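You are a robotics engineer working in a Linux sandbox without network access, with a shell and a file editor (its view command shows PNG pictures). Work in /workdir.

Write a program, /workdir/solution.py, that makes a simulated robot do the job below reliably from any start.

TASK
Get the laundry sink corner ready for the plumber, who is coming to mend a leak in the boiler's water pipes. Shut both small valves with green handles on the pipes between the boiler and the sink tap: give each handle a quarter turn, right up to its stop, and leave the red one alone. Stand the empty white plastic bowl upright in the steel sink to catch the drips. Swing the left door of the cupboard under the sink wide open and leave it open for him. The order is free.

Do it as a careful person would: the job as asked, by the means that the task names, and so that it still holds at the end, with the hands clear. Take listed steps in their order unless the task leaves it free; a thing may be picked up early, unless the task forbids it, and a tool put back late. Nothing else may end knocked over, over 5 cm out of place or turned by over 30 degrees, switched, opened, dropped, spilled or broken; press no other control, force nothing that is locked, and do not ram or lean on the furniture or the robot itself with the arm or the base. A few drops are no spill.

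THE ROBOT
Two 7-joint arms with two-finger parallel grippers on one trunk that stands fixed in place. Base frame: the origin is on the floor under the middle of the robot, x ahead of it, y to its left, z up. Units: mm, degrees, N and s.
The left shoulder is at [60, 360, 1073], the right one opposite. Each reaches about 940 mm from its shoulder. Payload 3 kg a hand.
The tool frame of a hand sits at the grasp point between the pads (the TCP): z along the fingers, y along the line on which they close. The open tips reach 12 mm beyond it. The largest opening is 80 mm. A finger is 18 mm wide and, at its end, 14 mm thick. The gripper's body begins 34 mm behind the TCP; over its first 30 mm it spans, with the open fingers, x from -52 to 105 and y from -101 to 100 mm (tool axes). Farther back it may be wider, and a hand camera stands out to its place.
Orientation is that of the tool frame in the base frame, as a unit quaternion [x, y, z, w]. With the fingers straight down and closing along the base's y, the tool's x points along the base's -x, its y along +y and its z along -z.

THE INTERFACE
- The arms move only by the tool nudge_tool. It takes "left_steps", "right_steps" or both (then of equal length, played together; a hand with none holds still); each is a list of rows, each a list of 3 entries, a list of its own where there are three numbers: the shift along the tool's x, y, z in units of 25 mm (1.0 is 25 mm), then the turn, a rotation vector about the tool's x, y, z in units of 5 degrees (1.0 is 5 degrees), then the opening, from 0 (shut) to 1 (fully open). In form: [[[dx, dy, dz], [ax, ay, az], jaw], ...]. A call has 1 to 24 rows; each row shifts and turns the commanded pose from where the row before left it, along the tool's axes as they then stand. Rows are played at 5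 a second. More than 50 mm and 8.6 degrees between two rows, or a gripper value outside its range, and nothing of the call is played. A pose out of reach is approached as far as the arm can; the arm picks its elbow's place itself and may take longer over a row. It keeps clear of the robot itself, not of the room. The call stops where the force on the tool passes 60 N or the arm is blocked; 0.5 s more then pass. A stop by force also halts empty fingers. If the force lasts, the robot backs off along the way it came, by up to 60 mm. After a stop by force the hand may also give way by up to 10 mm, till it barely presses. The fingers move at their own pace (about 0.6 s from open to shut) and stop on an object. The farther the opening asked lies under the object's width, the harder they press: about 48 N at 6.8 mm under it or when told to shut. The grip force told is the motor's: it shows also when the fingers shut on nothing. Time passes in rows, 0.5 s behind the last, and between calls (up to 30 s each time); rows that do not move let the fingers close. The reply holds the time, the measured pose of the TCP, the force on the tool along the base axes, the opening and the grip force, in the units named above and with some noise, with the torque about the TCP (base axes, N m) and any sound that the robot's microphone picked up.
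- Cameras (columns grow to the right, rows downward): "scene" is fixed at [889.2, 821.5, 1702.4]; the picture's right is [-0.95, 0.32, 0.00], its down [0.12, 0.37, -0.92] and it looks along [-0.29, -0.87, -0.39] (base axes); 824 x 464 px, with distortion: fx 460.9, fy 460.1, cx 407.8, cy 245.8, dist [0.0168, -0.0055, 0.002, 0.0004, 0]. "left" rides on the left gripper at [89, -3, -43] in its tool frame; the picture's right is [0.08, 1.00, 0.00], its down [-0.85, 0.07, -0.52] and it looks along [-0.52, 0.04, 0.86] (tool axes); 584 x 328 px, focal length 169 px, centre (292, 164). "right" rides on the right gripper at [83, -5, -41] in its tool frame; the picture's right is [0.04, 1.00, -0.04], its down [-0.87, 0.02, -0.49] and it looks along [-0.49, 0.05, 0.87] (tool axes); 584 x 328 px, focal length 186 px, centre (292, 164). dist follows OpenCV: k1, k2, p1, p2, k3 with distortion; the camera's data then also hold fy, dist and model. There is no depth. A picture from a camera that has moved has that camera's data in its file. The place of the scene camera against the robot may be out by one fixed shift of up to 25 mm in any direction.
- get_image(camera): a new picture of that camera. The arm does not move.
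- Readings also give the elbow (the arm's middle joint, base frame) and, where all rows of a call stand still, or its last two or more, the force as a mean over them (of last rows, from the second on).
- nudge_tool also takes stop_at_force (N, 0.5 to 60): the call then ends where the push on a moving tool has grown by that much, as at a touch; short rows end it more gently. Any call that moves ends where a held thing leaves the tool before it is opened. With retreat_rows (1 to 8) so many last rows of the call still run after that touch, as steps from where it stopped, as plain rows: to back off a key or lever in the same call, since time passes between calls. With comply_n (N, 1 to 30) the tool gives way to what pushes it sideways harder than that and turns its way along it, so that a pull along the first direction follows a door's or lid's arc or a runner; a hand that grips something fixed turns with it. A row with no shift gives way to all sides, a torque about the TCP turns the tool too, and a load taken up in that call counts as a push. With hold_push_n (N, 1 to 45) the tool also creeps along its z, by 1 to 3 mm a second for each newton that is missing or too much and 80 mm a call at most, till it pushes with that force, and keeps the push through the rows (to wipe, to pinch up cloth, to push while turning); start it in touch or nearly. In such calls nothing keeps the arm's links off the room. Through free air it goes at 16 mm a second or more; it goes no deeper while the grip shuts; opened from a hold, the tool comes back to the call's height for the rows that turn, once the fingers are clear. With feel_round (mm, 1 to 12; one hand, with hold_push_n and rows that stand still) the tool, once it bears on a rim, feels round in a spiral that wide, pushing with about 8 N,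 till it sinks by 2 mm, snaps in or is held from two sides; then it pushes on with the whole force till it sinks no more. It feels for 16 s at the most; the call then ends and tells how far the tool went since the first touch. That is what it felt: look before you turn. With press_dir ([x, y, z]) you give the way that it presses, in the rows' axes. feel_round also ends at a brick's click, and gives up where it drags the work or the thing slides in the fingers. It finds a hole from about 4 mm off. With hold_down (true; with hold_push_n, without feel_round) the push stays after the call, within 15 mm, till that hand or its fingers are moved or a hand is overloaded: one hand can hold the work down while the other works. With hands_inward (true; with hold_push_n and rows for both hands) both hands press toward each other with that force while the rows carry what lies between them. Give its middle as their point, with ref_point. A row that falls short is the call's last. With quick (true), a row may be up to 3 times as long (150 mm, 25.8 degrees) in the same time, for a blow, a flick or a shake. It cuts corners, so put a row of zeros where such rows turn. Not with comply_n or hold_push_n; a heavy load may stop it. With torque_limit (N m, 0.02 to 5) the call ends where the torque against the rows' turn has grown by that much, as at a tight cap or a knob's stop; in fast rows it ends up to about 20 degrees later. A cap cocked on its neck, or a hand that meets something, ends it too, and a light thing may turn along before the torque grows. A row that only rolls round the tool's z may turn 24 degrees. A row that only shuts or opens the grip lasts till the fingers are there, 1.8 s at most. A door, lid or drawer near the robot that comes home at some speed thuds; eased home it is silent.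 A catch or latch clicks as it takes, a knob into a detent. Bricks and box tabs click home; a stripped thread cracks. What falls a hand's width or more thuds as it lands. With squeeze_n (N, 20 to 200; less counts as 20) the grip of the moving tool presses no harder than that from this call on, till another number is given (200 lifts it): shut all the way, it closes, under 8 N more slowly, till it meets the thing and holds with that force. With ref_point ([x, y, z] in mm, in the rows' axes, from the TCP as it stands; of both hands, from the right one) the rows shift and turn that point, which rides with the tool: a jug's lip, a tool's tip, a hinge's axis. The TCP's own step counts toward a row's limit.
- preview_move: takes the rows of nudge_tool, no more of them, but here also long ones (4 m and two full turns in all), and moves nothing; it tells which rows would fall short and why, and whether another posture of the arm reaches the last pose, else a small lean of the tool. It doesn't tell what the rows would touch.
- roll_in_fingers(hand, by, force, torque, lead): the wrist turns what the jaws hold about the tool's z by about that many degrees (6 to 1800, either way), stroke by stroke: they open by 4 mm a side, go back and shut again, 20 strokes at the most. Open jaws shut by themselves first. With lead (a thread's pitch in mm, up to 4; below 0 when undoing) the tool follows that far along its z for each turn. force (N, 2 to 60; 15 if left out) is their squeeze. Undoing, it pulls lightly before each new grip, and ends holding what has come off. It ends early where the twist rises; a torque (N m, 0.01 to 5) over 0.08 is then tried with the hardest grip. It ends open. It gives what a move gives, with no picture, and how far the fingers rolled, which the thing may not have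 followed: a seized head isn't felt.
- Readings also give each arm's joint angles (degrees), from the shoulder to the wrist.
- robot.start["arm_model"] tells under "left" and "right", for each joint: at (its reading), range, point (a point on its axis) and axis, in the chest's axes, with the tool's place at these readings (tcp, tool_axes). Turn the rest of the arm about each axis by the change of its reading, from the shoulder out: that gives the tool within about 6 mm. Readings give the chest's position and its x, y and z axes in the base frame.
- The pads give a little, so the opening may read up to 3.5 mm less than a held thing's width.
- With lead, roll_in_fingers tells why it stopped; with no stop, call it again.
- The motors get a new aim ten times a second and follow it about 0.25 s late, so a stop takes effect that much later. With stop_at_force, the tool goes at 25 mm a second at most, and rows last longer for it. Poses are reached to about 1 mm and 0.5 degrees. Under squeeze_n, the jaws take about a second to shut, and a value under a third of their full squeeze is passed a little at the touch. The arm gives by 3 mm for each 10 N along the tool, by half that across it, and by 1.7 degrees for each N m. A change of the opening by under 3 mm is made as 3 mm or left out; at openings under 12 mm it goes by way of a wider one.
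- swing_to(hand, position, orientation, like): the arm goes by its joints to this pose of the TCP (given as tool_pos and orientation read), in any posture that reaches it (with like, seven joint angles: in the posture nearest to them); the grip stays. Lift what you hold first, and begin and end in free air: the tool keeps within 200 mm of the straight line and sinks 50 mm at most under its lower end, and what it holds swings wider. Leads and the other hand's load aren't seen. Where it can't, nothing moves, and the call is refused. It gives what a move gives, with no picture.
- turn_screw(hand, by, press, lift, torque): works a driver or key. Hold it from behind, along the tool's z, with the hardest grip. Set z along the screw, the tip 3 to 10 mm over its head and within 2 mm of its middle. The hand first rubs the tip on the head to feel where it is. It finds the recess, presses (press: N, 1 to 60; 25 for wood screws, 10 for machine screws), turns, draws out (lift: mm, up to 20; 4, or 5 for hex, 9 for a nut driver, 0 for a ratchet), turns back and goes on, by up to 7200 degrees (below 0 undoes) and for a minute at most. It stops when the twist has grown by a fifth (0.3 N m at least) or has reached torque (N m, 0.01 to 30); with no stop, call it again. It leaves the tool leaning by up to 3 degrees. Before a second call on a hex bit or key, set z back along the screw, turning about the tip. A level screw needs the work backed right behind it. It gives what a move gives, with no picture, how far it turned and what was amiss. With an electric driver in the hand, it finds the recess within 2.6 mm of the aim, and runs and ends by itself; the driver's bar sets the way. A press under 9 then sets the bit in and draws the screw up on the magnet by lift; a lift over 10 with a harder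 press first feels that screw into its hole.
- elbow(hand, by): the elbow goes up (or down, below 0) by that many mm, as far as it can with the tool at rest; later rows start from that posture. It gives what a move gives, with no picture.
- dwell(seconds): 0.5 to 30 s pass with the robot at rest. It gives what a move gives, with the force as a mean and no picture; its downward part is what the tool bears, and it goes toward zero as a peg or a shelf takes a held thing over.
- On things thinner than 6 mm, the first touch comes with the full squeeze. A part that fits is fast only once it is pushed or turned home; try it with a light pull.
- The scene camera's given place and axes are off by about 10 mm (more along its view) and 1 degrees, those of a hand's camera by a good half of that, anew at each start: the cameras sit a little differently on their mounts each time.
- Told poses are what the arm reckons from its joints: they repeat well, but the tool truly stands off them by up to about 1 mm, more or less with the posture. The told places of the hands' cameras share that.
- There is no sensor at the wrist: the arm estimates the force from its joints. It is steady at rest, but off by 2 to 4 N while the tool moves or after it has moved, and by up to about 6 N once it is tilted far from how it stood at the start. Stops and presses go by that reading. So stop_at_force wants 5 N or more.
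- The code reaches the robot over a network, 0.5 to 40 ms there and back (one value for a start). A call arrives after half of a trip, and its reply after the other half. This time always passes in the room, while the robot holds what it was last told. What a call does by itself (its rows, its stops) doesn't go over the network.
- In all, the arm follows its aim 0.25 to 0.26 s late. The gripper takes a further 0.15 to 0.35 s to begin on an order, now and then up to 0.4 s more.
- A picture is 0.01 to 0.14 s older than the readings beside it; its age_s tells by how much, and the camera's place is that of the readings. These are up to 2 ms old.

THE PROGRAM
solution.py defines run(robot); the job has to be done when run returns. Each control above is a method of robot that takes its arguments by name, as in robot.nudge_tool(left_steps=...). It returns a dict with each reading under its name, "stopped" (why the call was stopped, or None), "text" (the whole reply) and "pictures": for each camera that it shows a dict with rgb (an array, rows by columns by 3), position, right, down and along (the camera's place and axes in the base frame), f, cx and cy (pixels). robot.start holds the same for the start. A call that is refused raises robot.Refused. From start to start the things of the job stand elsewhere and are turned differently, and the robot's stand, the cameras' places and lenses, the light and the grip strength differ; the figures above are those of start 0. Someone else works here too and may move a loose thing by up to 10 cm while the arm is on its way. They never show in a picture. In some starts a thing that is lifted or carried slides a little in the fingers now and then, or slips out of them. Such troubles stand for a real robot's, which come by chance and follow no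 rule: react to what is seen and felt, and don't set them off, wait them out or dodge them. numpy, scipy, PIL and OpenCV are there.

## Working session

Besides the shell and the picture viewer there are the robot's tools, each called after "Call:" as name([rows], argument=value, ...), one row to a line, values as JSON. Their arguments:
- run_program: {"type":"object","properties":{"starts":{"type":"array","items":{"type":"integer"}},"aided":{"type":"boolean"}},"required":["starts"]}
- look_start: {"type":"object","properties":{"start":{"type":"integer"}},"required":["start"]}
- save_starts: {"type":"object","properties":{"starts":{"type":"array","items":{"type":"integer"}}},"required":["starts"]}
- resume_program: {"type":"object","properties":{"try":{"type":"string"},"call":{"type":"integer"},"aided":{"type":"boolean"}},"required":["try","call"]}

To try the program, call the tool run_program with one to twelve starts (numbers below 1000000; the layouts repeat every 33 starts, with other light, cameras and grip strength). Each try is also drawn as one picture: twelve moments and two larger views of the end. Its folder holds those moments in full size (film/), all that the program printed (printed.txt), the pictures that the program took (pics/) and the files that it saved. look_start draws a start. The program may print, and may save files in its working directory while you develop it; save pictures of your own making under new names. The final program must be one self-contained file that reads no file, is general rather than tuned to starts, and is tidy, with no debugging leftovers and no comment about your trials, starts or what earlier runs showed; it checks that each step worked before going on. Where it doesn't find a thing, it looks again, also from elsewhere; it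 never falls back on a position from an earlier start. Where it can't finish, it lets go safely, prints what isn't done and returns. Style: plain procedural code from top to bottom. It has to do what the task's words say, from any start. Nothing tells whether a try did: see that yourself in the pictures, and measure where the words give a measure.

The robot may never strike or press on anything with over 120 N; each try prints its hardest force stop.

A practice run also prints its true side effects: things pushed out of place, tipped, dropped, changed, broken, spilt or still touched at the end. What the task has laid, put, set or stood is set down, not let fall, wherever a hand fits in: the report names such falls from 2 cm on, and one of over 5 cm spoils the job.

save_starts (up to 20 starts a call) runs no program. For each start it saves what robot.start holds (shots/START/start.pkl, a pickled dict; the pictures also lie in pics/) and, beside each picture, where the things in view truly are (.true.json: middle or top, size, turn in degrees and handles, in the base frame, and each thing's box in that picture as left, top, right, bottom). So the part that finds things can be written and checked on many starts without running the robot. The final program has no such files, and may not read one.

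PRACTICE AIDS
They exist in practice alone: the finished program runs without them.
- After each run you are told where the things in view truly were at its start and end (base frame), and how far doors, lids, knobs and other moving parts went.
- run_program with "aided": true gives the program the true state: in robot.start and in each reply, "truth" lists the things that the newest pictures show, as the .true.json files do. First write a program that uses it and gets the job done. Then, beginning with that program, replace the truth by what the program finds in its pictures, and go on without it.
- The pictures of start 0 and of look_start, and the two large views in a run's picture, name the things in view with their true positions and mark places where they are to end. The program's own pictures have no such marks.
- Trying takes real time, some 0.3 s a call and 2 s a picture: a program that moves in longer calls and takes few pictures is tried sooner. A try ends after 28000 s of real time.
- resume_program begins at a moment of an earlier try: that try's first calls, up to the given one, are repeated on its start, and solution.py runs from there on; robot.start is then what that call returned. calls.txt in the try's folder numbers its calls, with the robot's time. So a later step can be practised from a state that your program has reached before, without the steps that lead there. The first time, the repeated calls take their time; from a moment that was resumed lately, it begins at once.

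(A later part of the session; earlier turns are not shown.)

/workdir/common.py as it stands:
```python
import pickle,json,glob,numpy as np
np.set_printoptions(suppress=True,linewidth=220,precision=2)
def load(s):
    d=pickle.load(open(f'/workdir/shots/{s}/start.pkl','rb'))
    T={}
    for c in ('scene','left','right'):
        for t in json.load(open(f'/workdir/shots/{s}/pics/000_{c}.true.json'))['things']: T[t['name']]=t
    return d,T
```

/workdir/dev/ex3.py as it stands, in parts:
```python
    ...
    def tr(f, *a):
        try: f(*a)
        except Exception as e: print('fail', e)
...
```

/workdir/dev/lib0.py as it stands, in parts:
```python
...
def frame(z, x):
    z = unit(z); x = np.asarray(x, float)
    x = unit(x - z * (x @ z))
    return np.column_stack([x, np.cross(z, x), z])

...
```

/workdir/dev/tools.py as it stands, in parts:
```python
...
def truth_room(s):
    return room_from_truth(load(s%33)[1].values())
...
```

```bash
mkdir -p /workdir/src && cd /workdir && cat > src/10_head.py <<'E'
"""Make the laundry sink corner ready for the plumber.

The sink is found by its outline in a hand camera. That gives the corner's frame: origin on
the floor under the drain, x towards the back wall, y to the left, z up, times a measured
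scale. The valves, the bowl and the door handle are then each measured from close by.
The valves come first, because the boiler goes on filling for as long as both are open.
Units are mm and degrees; a pose is a pair of a position and a rotation matrix.
"""
import itertools

import cv2
import numpy as np
from scipy.spatial.transform import Rotation

HANDS = ("left", "right")
OTHER = {"left": "right", "right": "left"}
X, Y, UP = np.eye(3)

# The make of the furniture, in the corner's frame.
SINK_TOP, SINK_FLOOR, WORKTOP = 895.0, 735.0, 899.0
VALVES = {"filling valve": {"at": (176, -53, 1349), "axis": (0.8, -0.6, 0), "length": 50},
          "cold inlet valve": {"at": (162, -118, 1384), "axis": (1, 0, 0), "length": 36}}
HINGE = np.array([-255.0, 303.0, 0.0])
DOOR_HANDLE = np.array([-283.0, 22.0, 725.0])
DOOR_WIDTH, DOOR_THICKNESS, DOOR_TOP = 325.0, 18.0, 865.0
BOWL_RADIUS, BOWL_HEIGHT, BOWL_FLARE = 90.0, 65.0, 15.0


E
cat > src/20_geom.py <<'E'
# ---------------------------------------------------------------- geometry

def unit(v):
    v = np.asarray(v, float)
    return v / (np.linalg.norm(v, axis=-1, keepdims=True) + 1e-12)


def turn(axis, degrees):
    return Rotation.from_rotvec(unit(axis) * np.radians(degrees)).as_matrix()


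def axes_from(z, x):
    """The tool axes with the fingers along z and the camera's side as near to x as can be."""
    z = unit(z)
    x = unit(x - z * np.dot(x, z))
    return np.column_stack([x, np.cross(z, x), z])


def rotation_vectors(matrices):
    return Rotation.from_matrix(matrices).as_rotvec()


def to_base(room, points):
    return np.asarray(points, float) @ room["axes"].T * room["scale"] + room["origin"]


def to_room(room, points):
    return (np.asarray(points, float) - room["origin"]) @ room["axes"] / room["scale"]


def grid(*values):
    return np.array(list(itertools.product(*values)), float)


E
cat > src/50_vision.py <<'E'
# ---------------------------------------------------------------- pictures

def project(view, points):
    """Pixel places of points in a hand camera; those behind it fall far outside the picture."""
    local = (points - view["position"]) @ view["axes"]
    return local[..., :2] * (view["f"] / np.maximum(local[..., 2:], 1e-3)) + view["centre"]


def sight_lines(view, pixels):
    flat = (np.asarray(pixels, float) - view["centre"]) / view["f"]
    return unit(flat @ view["axes"][:, :2].T + view["axes"][:, 2])


def make_view(picture, shift):
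    """A picture with its camera, moved by shift, and the field of its edge directions."""
    rgb = np.ascontiguousarray(picture["rgb"], np.uint8)
    f, centre = float(picture["f"]), np.array([picture["cx"], picture["cy"]]) - 0.5
    if picture.get("dist") is not None:
        lens = np.array([[f, 0, centre[0]], [0, picture["fy"], centre[1]], [0, 0, 1]])
        plain = np.array([[f, 0, centre[0]], [0, f, centre[1]], [0, 0, 1]])
        rgb = cv2.undistort(rgb, lens, np.array(picture["dist"], float), None, plain)
    grey = cv2.GaussianBlur(cv2.cvtColor(rgb.astype(np.float32), cv2.COLOR_RGB2GRAY), (0, 0), 0.8)
    gx, gy = cv2.Sobel(grey, -1, 1, 0) / 8, cv2.Sobel(grey, -1, 0, 1) / 8
    size = np.sqrt(gx * gx + gy * gy + 9)
    gx, gy = gx / size, gy / size
    return {"rgb": rgb, "f": f, "centre": centre, "position": np.array(picture["position"]) + shift,
            "axes": np.column_stack([picture["right"], picture["down"], picture["along"]]),
            "edges": cv2.merge([gx, gy, gx * gx - gy * gy, 2 * gx * gy])}


def edge_support(view, outline, blur):
    """How well the picture bears out each point of each of many outlines, from about -1 to 1.

    An outline holds points, the direction of the edge at each, and the direction towards its
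    brighter side, which is zero where either side may be the brighter one.
    """
    points, along, brighter = outline
    pixels = project(view, points)
    du, dv = np.moveaxis(project(view, points + along) - pixels, -1, 0)
    bu, bv = np.moveaxis(project(view, points + brighter) - pixels, -1, 0)
    length = np.hypot(du, dv) + 1e-9
    nu, nv = dv / length, -du / length
    side = np.sign(bu * nu + bv * nv)
    field = cv2.GaussianBlur(view["edges"], (0, 0), blur)
    e = cv2.remap(field, np.clip(pixels, -9, 9999).astype(np.float32), None, cv2.INTER_LINEAR)
    signed = side * (e[..., 0] * nu + e[..., 1] * nv)
    unsigned = e[..., 2] * (nu * nu - nv * nv) + e[..., 3] * 2 * nu * nv
    return (signed + unsigned) / (1 + np.abs(side))


def fit_outline(views, outline_of, guesses, step, blur, keep=6):
    """The parameters whose outline fits the views best, and its support, found coarse to fine."""
    def support(tries, width):
        outline = outline_of(tries)
        return np.mean([edge_support(view, outline, width).mean(1) for view in views], axis=0)

    step = np.array(step, float)
    scores, best = support(guesses, blur), []
    for _ in range(keep):
        best.append(guesses[np.argmax(scores)])
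        scores[(np.abs(guesses - best[-1]) <= 1.01 * step).all(1)] = -1
    best, around = np.array(best), grid(*[(0, -1, 1)] * len(step))
    for shrink in (0.6, 0.5, 0.4, 0.3, 0.25, 0.2, 0.15, 0.1, 0.1, 0.06, 0.06):
        tries = best[:, None] + around * step * shrink
        scores = support(tries.reshape(-1, len(step)), max(0.7, blur * shrink)).reshape(keep, -1)
        best = tries[np.arange(keep), scores.argmax(1)]
    return best[scores.max(1).argmax()], scores.max()


def straight_edge(start, end, count, brighter=(0, 0, 0)):
    points = np.linspace(start, end, count)
    return np.stack(np.broadcast_arrays(points, unit(np.subtract(end, start)), brighter))


def round_edge(centre, radius, first, last, count, brighter_outside=0):
    angle = np.radians(np.linspace(first, last, count))[:, None]
    outward = np.cos(angle) * X + np.sin(angle) * Y
    return np.stack([centre + radius * outward, np.cross(UP, outward), brighter_outside * outward])


def camera_shift(reading, hand):
    """How far a hand's camera sits off its told place (tool axes), from its view of the pads."""
    position, axes = pose_of(reading, hand)
    inner = reading[hand + "_finger_gap"] / 2
    outer, edges = inner + 9, []
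    for side in (-1, 1):
        edges += [straight_edge((9, side * outer, -3), (9, side * outer, 9), 6, side * Y),
                  straight_edge((9, side * (inner + 1), 11), (9, side * (outer - 1), 11), 4, UP),
                  straight_edge((7, side * outer, -5), (-7, side * outer, -5), 6, -UP)]
    points, along, brighter = np.concatenate(edges, axis=1) @ axes.T
    span = np.arange(-15, 16, 2.5)
    shift, support = fit_outline([make_view(reading["pictures"][hand], 0)],
                                 lambda s: (position + points - (s @ axes.T)[:, None], along, brighter),
                                 grid(span, span, span), (2.5, 2.5, 2.5), 2.0, keep=3)
    return shift, support


def sink_edges():
    top = SINK_TOP
    edges = [straight_edge((-275, -340, top), (-275, 290, top), 7),
             straight_edge((-205, -330, top), (-205, 270, top), 10, -X),
             straight_edge((218, -290, top), (218, 260, top), 6),
             straight_edge((-250, -362, top), (80, -364, top), 6, Y),
             straight_edge((-250, 312, top), (250, 312, top), 8),
             round_edge((0, 0, SINK_FLOOR), 48, 0, 315, 8)]
    for side in (-1, 1):
        edges += [straight_edge((side * 168, -140, top), (side * 168, 140, top), 5),
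                  straight_edge((-70, side * 243, top), (70, side * 243, top), 4, side * Y)]
    for quarter, (x, y) in enumerate(((1, 1), (-1, 1), (-1, -1), (1, -1))):
        edges.append(round_edge((90 * x, 165 * y, top), 75, 90 * quarter + 15, 90 * quarter + 75, 3, 1))
    return np.concatenate(edges, axis=1)


def wall_directions(view):
    """The likeliest turns of the room, from the level edges that the picture shows."""
    gx, gy = view["edges"][..., 0], view["edges"][..., 1]
    even = cv2.GaussianBlur(view["edges"][..., 2:].copy(), (0, 0), 2.0)
    rows, columns = np.nonzero((np.linalg.norm(even, axis=2) > 0.3) & (np.hypot(gx, gy) > 0.6))
    across = 0.5 * np.arctan2(even[rows, columns, 1], even[rows, columns, 0])
    pixels = np.column_stack([columns, rows])
    onward = pixels + np.column_stack([-np.sin(across), np.cos(across)])
    normals = np.cross(sight_lines(view, pixels), sight_lines(view, onward))
    votes = np.bincount(np.round(np.degrees(np.arctan2(normals[:, 1], normals[:, 0]))).astype(int) % 90,
                        minlength=90)
    votes = 2 * votes + np.roll(votes, 1) + np.roll(votes, -1)
    peaks = votes * (votes >= np.max([np.roll(votes, k) for k in range(-3, 4)], axis=0))
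    return (np.argsort(-peaks)[:2] + 67) % 90 - 67


def sink_in_view(view):
    """The corner's frame by one picture, and how well the picture supports it."""
    edges = sink_edges()

    def outline_of(tries):
        turns = Rotation.from_rotvec(np.radians(tries[:, 2:3]) * UP).as_matrix()
        points, along, brighter = edges[:, None] @ turns.transpose(0, 2, 1)
        return points * tries[:, 3, None, None] + origin_of(tries)[:, None], along, brighter

    def origin_of(tries):
        height = view["position"][2] - SINK_TOP * tries[:, 3:]
        return np.pad(view["position"][:2] + tries[:, :2] * height, ((0, 0), (0, 1)))

    guesses = grid(np.arange(0, 1.3, 0.035), np.arange(-1.1, 0.8, 0.035), wall_directions(view),
                   np.arange(0.9, 1.11, 0.04))
    origins = origin_of(guesses)
    in_reach = (np.linalg.norm(origins, axis=1) > 600) & (np.linalg.norm(origins, axis=1) < 1050)
    guesses = guesses[in_reach & (origins[:, 0] > 350) & (origins[:, 1] < 50)]
    best, support = fit_outline([view], outline_of, guesses, (0.035, 0.035, 2.5, 0.04), 2.5)
    return {"origin": origin_of(best[None])[0], "axes": turn(UP, best[2]), "scale": best[3]}, support


E
cat > /tmp/t.py <<'E'
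import sys,time; sys.path[:0]=['/workdir/dev']
import tools; from tools import load,truth_room,glob
for f in ('10_head','20_geom','50_vision'): exec(open(f'/workdir/src/{f}.py').read())
pose_of=tools.pose
cv2.setNumThreads(1)
SH=[];E=[]
for s in sorted(int(f.split('/')[-1]) for f in glob.glob('/workdir/shots/*')):
    d,T=load(s); tr=truth_room(s); t=time.process_time()
    sh,su=camera_shift(d,'right'); t1=time.process_time()-t; shl,sul=camera_shift(d,'left'); SH+=[np.r_[sh,su],np.r_[shl,sul]]
    t=time.process_time()
    v=make_view(d['pictures']['right'],pose_of(d,'right')[1]@sh)
    room,sup=sink_in_view(v); t=time.process_time()-t
    e=lambda P:(to_base(room,P)-tools.to_base(tr,P))
    yaw=np.degrees(np.arctan2(room['axes'][1,0],room['axes'][0,0]))-tr['yaw']
    E.append(np.r_[e([176,-53,1349]),e([0,0,895]),yaw,100*(room['scale']-tr['s']),sup,t1,t])
    if np.abs(E[-1][:3]).max()>14 or sup<0.45 or min(su,sul)<0.7: print(s,sh.round(1),'%.2f %.2f'%(su,sul),E[-1],wall_directions(v))
for A in (SH,E): print(np.mean(A,0),np.std(A,0),np.min(A,0),np.max(A,0),sep='\n')
E
python3 /tmp/t.py
```

```text
17 [-3.8 -0.6 14.2] 0.69 0.94 [-3.23 -2.9  -0.17 -3.39 -3.19  0.24  0.09 -0.09  0.73  0.03  0.25] [-43 -61]
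48 [ -3.  -10.6  -1.6] 0.81 0.83 [-11.24  14.62   0.61 -10.79  14.69   1.67  -0.06  -0.23   0.72   0.03   0.31] [  4 -45]
53 [-4.1  1.8 -5.8] 0.55 0.88 [  2.54 -10.36  -3.48   1.87  -9.38  -5.61  -0.27   0.47   0.2    0.03   0.22] [  0 -52]
[ 0.69 -0.74 -0.35  0.86]
[4.67 3.81 5.91 0.06]
[-11.97 -10.62 -16.9    0.55]
[11.28 10.78 14.65  0.96]
[-2.08  2.39  1.44 -2.44  2.46  0.65  0.06  0.17  0.7   0.03  0.22]
[5.08 5.27 4.59 4.83 5.23 3.79 0.38 0.48 0.08 0.   0.04]
[-11.24 -10.36  -8.85 -10.79 -10.09  -7.05  -0.78  -0.64   0.2    0.02   0.17]
[11.57 14.62  9.94 11.28 14.69  7.24  0.91  1.46  0.79  0.04  0.41]
```

```bash
cd /workdir && ls && ls src dev runs | head -80 && cat src/10_head.py src/20_geom.py src/50_vision.py
```

```text
common.py
dev
mont.py
pics
runs
shots
solution.py
src
start0
tab.py
dev:
ex1.py
ex2.py
ex3.py
lib0.py
mv0.py
tools.py

runs:
003_start5
004_start0
004_start2
005_start0
006_start0
007_start0
007_start1
007_start2
007_start3
007_start4
008_start1
008_start5
009_start5
010_start0

src:
10_head.py
20_geom.py
50_vision.py
"""Make the laundry sink corner ready for the plumber.

The sink is found by its outline in a hand camera. That gives the corner's frame: origin on
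the floor under the drain, x towards the back wall, y to the left, z up, times a measured
scale. The valves, the bowl and the door handle are then each measured from close by.
The valves come first, because the boiler goes on filling for as long as both are open.
Units are mm and degrees; a pose is a pair of a position and a rotation matrix.
"""
import itertools

import cv2
import numpy as np
from scipy.spatial.transform import Rotation

HANDS = ("left", "right")
OTHER = {"left": "right", "right": "left"}
X, Y, UP = np.eye(3)

# The make of the furniture, in the corner's frame.
SINK_TOP, SINK_FLOOR, WORKTOP = 895.0, 735.0, 899.0
VALVES = {"filling valve": {"at": (176, -53, 1349), "axis": (0.8, -0.6, 0), "length": 50},
          "cold inlet valve": {"at": (162, -118, 1384), "axis": (1, 0, 0), "length": 36}}
HINGE = np.array([-255.0, 303.0, 0.0])
DOOR_HANDLE = np.array([-283.0, 22.0, 725.0])
DOOR_WIDTH, DOOR_THICKNESS, DOOR_TOP = 325.0, 18.0, 865.0
BOWL_RADIUS, BOWL_HEIGHT, BOWL_FLARE = 90.0, 65.0, 15.0


# ---------------------------------------------------------------- geometry

def unit(v):
    v = np.asarray(v, float)
    return v / (np.linalg.norm(v, axis=-1, keepdims=True) + 1e-12)


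def turn(axis, degrees):
    return Rotation.from_rotvec(unit(axis) * np.radians(degrees)).as_matrix()


def axes_from(z, x):
    """The tool axes with the fingers along z and the camera's side as near to x as can be."""
    z = unit(z)
    x = unit(x - z * np.dot(x, z))
    return np.column_stack([x, np.cross(z, x), z])


def rotation_vectors(matrices):
    return Rotation.from_matrix(matrices).as_rotvec()


def to_base(room, points):
    return np.asarray(points, float) @ room["axes"].T * room["scale"] + room["origin"]


def to_room(room, points):
    return (np.asarray(points, float) - room["origin"]) @ room["axes"] / room["scale"]


def grid(*values):
    return np.array(list(itertools.product(*values)), float)


# ---------------------------------------------------------------- pictures

def project(view, points):
    """Pixel places of points in a hand camera; those behind it fall far outside the picture."""
    local = (points - view["position"]) @ view["axes"]
    return local[..., :2] * (view["f"] / np.maximum(local[..., 2:], 1e-3)) + view["centre"]


def sight_lines(view, pixels):
    flat = (np.asarray(pixels, float) - view["centre"]) / view["f"]
    return unit(flat @ view["axes"][:, :2].T + view["axes"][:, 2])


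def make_view(picture, shift):
    """A picture with its camera, moved by shift, and the field of its edge directions."""
    rgb = np.ascontiguousarray(picture["rgb"], np.uint8)
    f, centre = float(picture["f"]), np.array([picture["cx"], picture["cy"]]) - 0.5
    if picture.get("dist") is not None:
        lens = np.array([[f, 0, centre[0]], [0, picture["fy"], centre[1]], [0, 0, 1]])
        plain = np.array([[f, 0, centre[0]], [0, f, centre[1]], [0, 0, 1]])
        rgb = cv2.undistort(rgb, lens, np.array(picture["dist"], float), None, plain)
    grey = cv2.GaussianBlur(cv2.cvtColor(rgb.astype(np.float32), cv2.COLOR_RGB2GRAY), (0, 0), 0.8)
    gx, gy = cv2.Sobel(grey, -1, 1, 0) / 8, cv2.Sobel(grey, -1, 0, 1) / 8
    size = np.sqrt(gx * gx + gy * gy + 9)
    gx, gy = gx / size, gy / size
    return {"rgb": rgb, "f": f, "centre": centre, "position": np.array(picture["position"]) + shift,
            "axes": np.column_stack([picture["right"], picture["down"], picture["along"]]),
            "edges": cv2.merge([gx, gy, gx * gx - gy * gy, 2 * gx * gy])}


def edge_support(view, outline, blur):
    """How well the picture bears out each point of each of many outlines, from about -1 to 1.

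    An outline holds points, the direction of the edge at each, and the direction towards its
    brighter side, which is zero where either side may be the brighter one.
    """
    points, along, brighter = outline
    pixels = project(view, points)
    du, dv = np.moveaxis(project(view, points + along) - pixels, -1, 0)
    bu, bv = np.moveaxis(project(view, points + brighter) - pixels, -1, 0)
    length = np.hypot(du, dv) + 1e-9
    nu, nv = dv / length, -du / length
    side = np.sign(bu * nu + bv * nv)
    field = cv2.GaussianBlur(view["edges"], (0, 0), blur)
    e = cv2.remap(field, np.clip(pixels, -9, 9999).astype(np.float32), None, cv2.INTER_LINEAR)
    signed = side * (e[..., 0] * nu + e[..., 1] * nv)
    unsigned = e[..., 2] * (nu * nu - nv * nv) + e[..., 3] * 2 * nu * nv
    return (signed + unsigned) / (1 + np.abs(side))


def fit_outline(views, outline_of, guesses, step, blur, keep=6):
    """The parameters whose outline fits the views best, and its support, found coarse to fine."""
    def support(tries, width):
        outline = outline_of(tries)
        return np.mean([edge_support(view, outline, width).mean(1) for view in views], axis=0)

    step = np.array(step, float)
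    scores, best = support(guesses, blur), []
    for _ in range(keep):
        best.append(guesses[np.argmax(scores)])
        scores[(np.abs(guesses - best[-1]) <= 1.01 * step).all(1)] = -1
    best, around = np.array(best), grid(*[(0, -1, 1)] * len(step))
    for shrink in (0.6, 0.5, 0.4, 0.3, 0.25, 0.2, 0.15, 0.1, 0.1, 0.06, 0.06):
        tries = best[:, None] + around * step * shrink
        scores = support(tries.reshape(-1, len(step)), max(0.7, blur * shrink)).reshape(keep, -1)
        best = tries[np.arange(keep), scores.argmax(1)]
    return best[scores.max(1).argmax()], scores.max()


def straight_edge(start, end, count, brighter=(0, 0, 0)):
    points = np.linspace(start, end, count)
    return np.stack(np.broadcast_arrays(points, unit(np.subtract(end, start)), brighter))


def round_edge(centre, radius, first, last, count, brighter_outside=0):
    angle = np.radians(np.linspace(first, last, count))[:, None]
    outward = np.cos(angle) * X + np.sin(angle) * Y
    return np.stack([centre + radius * outward, np.cross(UP, outward), brighter_outside * outward])


def camera_shift(reading, hand):
    """How far a hand's camera sits off its told place (tool axes), from its view of the pads."""
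    position, axes = pose_of(reading, hand)
    inner = reading[hand + "_finger_gap"] / 2
    outer, edges = inner + 9, []
    for side in (-1, 1):
        edges += [straight_edge((9, side * outer, -3), (9, side * outer, 9), 6, side * Y),
                  straight_edge((9, side * (inner + 1), 11), (9, side * (outer - 1), 11), 4, UP),
                  straight_edge((7, side * outer, -5), (-7, side * outer, -5), 6, -UP)]
    points, along, brighter = np.concatenate(edges, axis=1) @ axes.T
    span = np.arange(-15, 16, 2.5)
    shift, support = fit_outline([make_view(reading["pictures"][hand], 0)],
                                 lambda s: (position + points - (s @ axes.T)[:, None], along, brighter),
                                 grid(span, span, span), (2.5, 2.5, 2.5), 2.0, keep=3)
    return shift, support


def sink_edges():
    top = SINK_TOP
    edges = [straight_edge((-275, -340, top), (-275, 290, top), 7),
             straight_edge((-205, -330, top), (-205, 270, top), 10, -X),
             straight_edge((218, -290, top), (218, 260, top), 6),
             straight_edge((-250, -362, top), (80, -364, top), 6, Y),
             straight_edge((-250, 312, top), (250, 312, top), 8),
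             round_edge((0, 0, SINK_FLOOR), 48, 0, 315, 8)]
    for side in (-1, 1):
        edges += [straight_edge((side * 168, -140, top), (side * 168, 140, top), 5),
                  straight_edge((-70, side * 243, top), (70, side * 243, top), 4, side * Y)]
    for quarter, (x, y) in enumerate(((1, 1), (-1, 1), (-1, -1), (1, -1))):
        edges.append(round_edge((90 * x, 165 * y, top), 75, 90 * quarter + 15, 90 * quarter + 75, 3, 1))
    return np.concatenate(edges, axis=1)


def wall_directions(view):
    """The likeliest turns of the room, from the level edges that the picture shows."""
    gx, gy = view["edges"][..., 0], view["edges"][..., 1]
    even = cv2.GaussianBlur(view["edges"][..., 2:].copy(), (0, 0), 2.0)
    rows, columns = np.nonzero((np.linalg.norm(even, axis=2) > 0.3) & (np.hypot(gx, gy) > 0.6))
    across = 0.5 * np.arctan2(even[rows, columns, 1], even[rows, columns, 0])
    pixels = np.column_stack([columns, rows])
    onward = pixels + np.column_stack([-np.sin(across), np.cos(across)])
    normals = np.cross(sight_lines(view, pixels), sight_lines(view, onward))
    votes = np.bincount(np.round(np.degrees(np.arctan2(normals[:, 1], normals[:, 0]))).astype(int) % 90,
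                        minlength=90)
    votes = 2 * votes + np.roll(votes, 1) + np.roll(votes, -1)
    peaks = votes * (votes >= np.max([np.roll(votes, k) for k in range(-3, 4)], axis=0))
    return (np.argsort(-peaks)[:2] + 67) % 90 - 67


def sink_in_view(view):
    """The corner's frame by one picture, and how well the picture supports it."""
    edges = sink_edges()

    def outline_of(tries):
        turns = Rotation.from_rotvec(np.radians(tries[:, 2:3]) * UP).as_matrix()
        points, along, brighter = edges[:, None] @ turns.transpose(0, 2, 1)
        return points * tries[:, 3, None, None] + origin_of(tries)[:, None], along, brighter

    def origin_of(tries):
        height = view["position"][2] - SINK_TOP * tries[:, 3:]
        return np.pad(view["position"][:2] + tries[:, :2] * height, ((0, 0), (0, 1)))

    guesses = grid(np.arange(0, 1.3, 0.035), np.arange(-1.1, 0.8, 0.035), wall_directions(view),
                   np.arange(0.9, 1.11, 0.04))
    origins = origin_of(guesses)
    in_reach = (np.linalg.norm(origins, axis=1) > 600) & (np.linalg.norm(origins, axis=1) < 1050)
    guesses = guesses[in_reach & (origins[:, 0] > 350) & (origins[:, 1] < 50)]
    best, support = fit_outline([view], outline_of, guesses, (0.035, 0.035, 2.5, 0.04), 2.5)
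    return {"origin": origin_of(best[None])[0], "axes": turn(UP, best[2]), "scale": best[3]}, support
```

```bash
cd /workdir && cat common.py dev/lib0.py dev/mv0.py dev/tools.py; cat /tmp/t.py
```

```text
import pickle,json,glob,numpy as np
np.set_printoptions(suppress=True,linewidth=220,precision=2)
def load(s):
    d=pickle.load(open(f'/workdir/shots/{s}/start.pkl','rb'))
    T={}
    for c in ('scene','left','right'):
        for t in json.load(open(f'/workdir/shots/{s}/pics/000_{c}.true.json'))['things']: T[t['name']]=t
    return d,T
import pickle
import numpy as np
import cv2
from scipy.spatial.transform import Rotation as Rot

def unit(v):
    v = np.asarray(v, float)
    return v / np.linalg.norm(v, axis=-1, keepdims=True)

def turn(axis, deg):
    return Rot.from_rotvec(unit(axis) * np.radians(deg)).as_matrix()

def frame(z, x):
    z = unit(z); x = np.asarray(x, float)
    x = unit(x - z * (x @ z))
    return np.column_stack([x, np.cross(z, x), z])

def make_arm(start, hand):
    m = start['arm_model'][hand]
    C = np.array(start['chest axes']).T; c = np.array(start['chest position'])
    axis = unit(m['axis']) @ C.T
    K = np.array([np.cross(np.eye(3), a) for a in axis])
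    return dict(at=np.array(m['at']), lo=np.array(m['range'])[:, 0], hi=np.array(m['range'])[:, 1], axis=axis, K=K, KK=K @ K,
                point=np.array(m['point']) @ C.T + c, tcp=C @ m['tcp'] + c, R=C @ np.array(m['tool_axes']).T)

def links(arm, q):
    a = np.radians(np.atleast_2d(q) - arm['at'])
    E = np.eye(3) + np.sin(a)[..., None, None] * arm['K'] + (1 - np.cos(a))[..., None, None] * arm['KK']
    e = arm['point'] - np.einsum('njab,jb->nja', E, arm['point'])
    for j in range(1, 7):
        e[:, j] = e[:, j - 1] + np.einsum('nab,nb->na', E[:, j - 1], e[:, j])
        E[:, j] = E[:, j - 1] @ E[:, j]
    return E, e

def fk(arm, q):
    E, e = links(arm, q)
    return E[:, 6] @ arm['tcp'] + e[:, 6], E[:, 6] @ arm['R']

def ik(arm, p, R, seeds, iters=60):
    q = np.array(np.atleast_2d(seeds), float)
    for _ in range(iters):
        E, e = links(arm, q)
        tp, tR = E[:, 6] @ arm['tcp'] + e[:, 6], E[:, 6] @ arm['R']
        err = np.hstack([(p - tp) / 300, Rot.from_matrix(R @ tR.transpose(0, 2, 1)).as_rotvec()])
        ax = np.einsum('njab,jb->nja', E, arm['axis'])
        pt = np.einsum('njab,jb->nja', E, arm['point']) + e
        Jt = np.concatenate([np.cross(ax, tp[:, None] - pt) / 300, ax], 2)
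        d = (Jt @ np.linalg.solve(Jt.transpose(0, 2, 1) @ Jt + 0.003 * np.eye(6), err[..., None]))[..., 0]
        d *= np.minimum(1, 0.4 / (np.abs(d).max(1, keepdims=True) + 1e-9))
        q = np.clip(q + np.degrees(d), arm['lo'] + 3, arm['hi'] - 3)
    return q, np.linalg.norm(err, axis=1) < 0.003

def pose(r, hand):
    return np.array(r[hand + '_tool_pos']), Rot.from_quat(r[hand + '_orientation']).as_matrix()

def room_from_truth(things):
    T = {t['name']: t for t in things}
    M = np.array([[0, 0, 735], [176.2, -53.3, 1349], [161.5, -118.1, 1384.3], [-283.1, 21.9, 724.8], [-254.7, 303, 100.7]], float)
    P = np.array([T['sink']['top'], T['green filling valve']['handles'][0], T['boiler cold inlet valve']['handles'][0],
                  T['left laundry sink door']['handles'][0], T['left laundry sink door']['pivot']], float)
    m, p = M - M.mean(0), P - P.mean(0)
    yaw = np.arctan2((m[:, 0] * p[:, 1] - m[:, 1] * p[:, 0]).sum(), (m[:, :2] * p[:, :2]).sum())
    R = Rot.from_rotvec([0, 0, yaw]).as_matrix()
    s = (p * (m @ R.T)).sum() / (m * m).sum()
    return dict(R=R, s=s, t=P.mean(0) - s * R @ M.mean(0), yaw=np.degrees(yaw))

def to_base(room, P):
    return np.asarray(P, float) @ room['R'].T * room['s'] + room['t']

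def to_room(room, P):
    return (np.asarray(P, float) - room['t']) @ room['R'] / room['s']

def project(cam, P):
    d = np.asarray(P, float) - cam['position']
    z = d @ np.array(cam['along'])
    x, y = d @ np.array(cam['right']) / z, d @ np.array(cam['down']) / z
    if cam.get('dist') is not None:
        k1, k2, p1, p2, k3 = cam['dist']
        r = x * x + y * y
        g = 1 + r * (k1 + r * (k2 + r * k3))
        x, y = x * g + 2 * p1 * x * y + p2 * (r + 2 * x * x), y * g + p1 * (r + 2 * y * y) + 2 * p2 * x * y
    return np.stack([cam['cx'] + cam['f'] * x, cam['cy'] + cam.get('fy', cam['f']) * y], -1), z

def rays(cam, uv):
    uv = np.asarray(uv, float).reshape(-1, 1, 2)
    K = np.array([[cam['f'], 0, cam['cx']], [0, cam.get('fy', cam['f']), cam['cy']], [0, 0, 1]])
    n = cv2.undistortPoints(uv, K, np.array(cam['dist'], float) if cam.get('dist') is not None else None)[:, 0]
    return unit(n[:, :1] * np.array(cam['right']) + n[:, 1:] * np.array(cam['down']) + np.array(cam['along']))
class Ctx: pass
def setup(robot):
    c = Ctx(); c.robot = robot; c.r = robot.start
    c.arms = {h: make_arm(robot.start, h) for h in ('left', 'right')}
    c.jaw = dict(left=1.0, right=1.0)
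    return c
def show(c, hand, tag, p=None, R=None):
    r = c.r; a, A = pose(r, hand)
    print(tag, 't', r['time'], (r['stopped'] or '')[:70], '' if p is None else (a - p).round(1), '' if R is None else np.degrees(Rot.from_matrix(R.T @ A).as_rotvec()).round(1),
          'F', r[hand + '_force'], 'Tz', (np.array(r[hand + '_wrist_torque']) @ A).round(2)[2], 'gap', r[hand + '_finger_gap'], 'q', np.round(r[hand + '_joint angles']).astype(int),
          [t['now'] for t in r.get('truth', []) if t['name'][:10] in ('green fill', 'boiler col', 'left laund')])
def swing(c, hand, p, R, q=None):
    if q is None:
        q0 = np.array(c.r[hand + '_joint angles'])
        rng = np.random.default_rng(0)
        q, ok = ik(c.arms[hand], p, R, q0 + rng.normal(0, 1, (60, 7)) * np.linspace(0, 60, 60)[:, None])
        q = q[ok]; q = q[np.argmin(np.linalg.norm(q - q0, axis=1))]
    c.r = c.robot.swing_to(hand=hand, position=np.array(p).tolist(), orientation=Rot.from_matrix(R).as_quat().tolist(), like=np.array(q).tolist())
    show(c, hand, 'swing %s' % np.round(q).astype(int), p, R)
def line(c, hand, p, R, jaw=None, mm=25, deg=6, tag='line', **kw):
    if jaw is not None: c.jaw[hand] = jaw
    a, A = pose(c.r, hand)
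    w = Rot.from_matrix(A.T @ R).as_rotvec()
    n = int(max(1, np.ceil(np.linalg.norm(p - a) / mm), np.ceil(np.degrees(np.linalg.norm(w)) / deg)))
    rows = []
    for i in range(n):
        B = A @ Rot.from_rotvec(w * i / n).as_matrix()
        rows.append([((p - a) / n @ B / 25).tolist(), (np.degrees(w) / n / 5).tolist(), c.jaw[hand]])
    c.r = c.robot.nudge_tool(**{hand + '_steps': rows}, **kw)
    show(c, hand, tag, p, R)
def grip(c, hand, jaw, **kw):
    c.jaw[hand] = jaw
    c.r = c.robot.nudge_tool(**{hand + '_steps': [[[0, 0, 0], [0, 0, 0], jaw]]}, **kw)
    show(c, hand, 'grip')
def swings(c, hand, p, R, step=25):
    q0 = np.array(c.r[hand + '_joint angles'])
    rng = np.random.default_rng(0)
    q, ok = ik(c.arms[hand], p, R, q0 + rng.normal(0, 1, (60, 7)) * np.linspace(0, 60, 60)[:, None])
    q = q[ok]; q = q[np.argmin(np.linalg.norm(q - q0, axis=1))]
    joints(c, hand, q, step)
def joints(c, hand, q, step=25):
    q0 = np.array(c.r[hand + '_joint angles']); q = np.array(q, float)
    n = int(np.ceil(np.abs(q - q0).max() / step))
    for i in range(1, n + 1):
        qq = q0 + (q - q0) * i / n
        a, A = fk(c.arms[hand], qq)
        swing(c, hand, a[0], A[0], qq)
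import sys,json,glob,re,os
sys.path[:0]=['/workdir','/workdir/dev']
from common import *
from lib0 import *
from scipy.optimize import least_squares
def cam_load(f):
    c=json.load(open(f.replace('.png','.json')))
    for k in ('position','right','down','along'): c[k]=np.array(c[k],float)
    c['rgb']=cv2.imread(f)[:,:,::-1].copy(); c['name']=f
    return c
def corrected(c,x):
    A=np.column_stack([c['right'],c['down'],c['along']])
    B=A@Rot.from_rotvec(np.radians(x[3:6])).as_matrix()
    d=dict(c); d.update(position=c['position']+A@x[:3],right=B[:,0],down=B[:,1],along=B[:,2])
    if len(x)>6: d['f']=c['f']*(1+x[6]/100)
    if len(x)>7: d['cx']=c['cx']+x[7]; d['cy']=c['cy']+x[8]
    return d
def handeye(cams,n=6,verbose=True):
    sift=cv2.SIFT_create(contrastThreshold=0.02,enable_precise_upscale=True)
    F=[]
    for c in cams:
        k,d=sift.detectAndCompute(cv2.cvtColor(c['rgb'],cv2.COLOR_RGB2GRAY),None)
        F.append((np.array([p.pt for p in k]),d))
    M=[]
    def epi(a,b,ua,ub):
        ra,rb=rays(a,ua),rays(b,ub); t=unit(b['position']-a['position'])
        na,nb=np.cross(t,ra),np.cross(t,rb)
        return (na*rb).sum(1)/np.sqrt((na**2).sum(1)+(nb**2).sum(1))*a['f']
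    for i in range(len(cams)):
        for j in range(i):
            if np.linalg.norm(cams[i]['position']-cams[j]['position'])<30: continue
            m=[a for a,b in cv2.BFMatcher().knnMatch(F[i][1],F[j][1],k=2) if a.distance<0.75*b.distance]
            if len(m)<5: continue
            ua=F[i][0][[a.queryIdx for a in m]];ub=F[j][0][[a.trainIdx for a in m]]
            k=(np.abs(epi(cams[i],cams[j],ua,ub))<6)&(np.linalg.norm(ua-ub,axis=1)>4)
            if k.sum()>3: M.append((i,j,ua[k],ub[k]))
    def res(x):
        cc=[corrected(c,x) for c in cams]
        return np.concatenate([epi(cc[i],cc[j],a,b) for i,j,a,b in M]+[x[:3]/30,x[3:6]/3])
    x=np.zeros(n)
    for fs in (2,0.7,0.3): x=least_squares(res,x,loss='cauchy',f_scale=fs).x
    if verbose: print('handeye',x,len(res(x)),np.median(np.abs(res(x*0))),np.median(np.abs(res(x))))
    return x
def in_room(c,room):
    d=dict(c); d['position']=to_room(room,c['position'])
    for k in ('right','down','along'): d[k]=c[k]@room['R']
    return d
def tri(obs):
    A=np.zeros((3,3));b=np.zeros(3)
    for c,uv in obs:
        r=rays(c,uv)[0];M=np.eye(3)-np.outer(r,r);A+=M;b+=M@c['position']
    P=np.linalg.solve(A,b)
    return P,[round(float(np.linalg.norm(project(c,P)[0]-uv)),1) for c,uv in obs]
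def onplane(c,uv,ax,val):
    r=rays(c,uv); return c['position']+r*((val-c['position'][ax])/r[:,ax])[:,None]
def truth_room(s):
    return room_from_truth(load(s%33)[1].values())
def curve3d(C,polys,ref,lo=60,hi=900):
    from scipy.spatial import cKDTree
    tr={}
    for k,p in polys.items():
        p=np.array(p,float); tr[k]=cKDTree(np.vstack([np.linspace(a,b,40) for a,b in zip(p,p[1:])]))
    for uv in polys[ref]:
        P=C[ref]['position']+np.arange(lo,hi,1.)[:,None]*rays(C[ref],uv)
        cost=0;n=0
        for k in polys:
            if k==ref: continue
            u,z=project(C[k],P); vis=(z>0)&(u[:,0]>0)&(u[:,0]<584)&(u[:,1]>0)&(u[:,1]<328)
            cost=cost+np.where(vis,np.minimum(tr[k].query(u)[0],6),3)
        i=np.argmin(cost); print('  ',P[i].round(),round(cost[i]/(len(polys)-1),1))
def ortho(c,origin,du,dv,nu,nv):
    u,v=np.meshgrid(np.arange(nu),np.arange(nv))
    P=np.array(origin)+u[...,None]*np.array(du)+v[...,None]*np.array(dv)
    uv,z=project(c,P); uv[z<=0]=-9
    return cv2.remap(c['rgb'][:,:,::-1].copy(),uv[...,0].astype('f4'),uv[...,1].astype('f4'),cv2.INTER_CUBIC)
def ticks(im,u0,du,v0,dv,step=50):
    for val in range(-1500,2500,step):
        u=int(round((val-u0)/du)); v=int(round((val-v0)/dv))
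        if 0<=u<im.shape[1]: cv2.putText(im,str(val),(u-12,10),0,0.35,(0,0,255),1)
        if 0<=v<im.shape[0]: cv2.putText(im,str(val),(0,v+4),0,0.35,(0,0,255),1)
        for val2 in range(-1500,2500,step):
            v=int(round((val2-v0)/dv))
            if 0<=u<im.shape[1] and 0<=v<im.shape[0]: cv2.circle(im,(u,v),1,(0,0,255),-1)
    return im
def in_tool(c,r,hand):
    p,R=pose(r,hand); d=dict(c); d['position']=(c['position']-p)@R
    for k in ('right','down','along'): d[k]=np.array(c[k])@R
    return d
import sys,time; sys.path[:0]=['/workdir/dev']
import tools; from tools import load,truth_room,glob
for f in ('10_head','20_geom','50_vision'): exec(open(f'/workdir/src/{f}.py').read())
pose_of=tools.pose
cv2.setNumThreads(1)
SH=[];E=[]
for s in sorted(int(f.split('/')[-1]) for f in glob.glob('/workdir/shots/*')):
    d,T=load(s); tr=truth_room(s); t=time.process_time()
    sh,su=camera_shift(d,'right'); t1=time.process_time()-t; shl,sul=camera_shift(d,'left'); SH+=[np.r_[sh,su],np.r_[shl,sul]]
    t=time.process_time()
    v=make_view(d['pictures']['right'],pose_of(d,'right')[1]@sh)
    room,sup=sink_in_view(v); t=time.process_time()-t
    e=lambda P:(to_base(room,P)-tools.to_base(tr,P))
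    yaw=np.degrees(np.arctan2(room['axes'][1,0],room['axes'][0,0]))-tr['yaw']
    E.append(np.r_[e([176,-53,1349]),e([0,0,895]),yaw,100*(room['scale']-tr['s']),sup,t1,t])
    if np.abs(E[-1][:3]).max()>14 or sup<0.45 or min(su,sul)<0.7: print(s,sh.round(1),'%.2f %.2f'%(su,sul),E[-1],wall_directions(v))
for A in (SH,E): print(np.mean(A,0),np.std(A,0),np.min(A,0),np.max(A,0),sep='\n')
```

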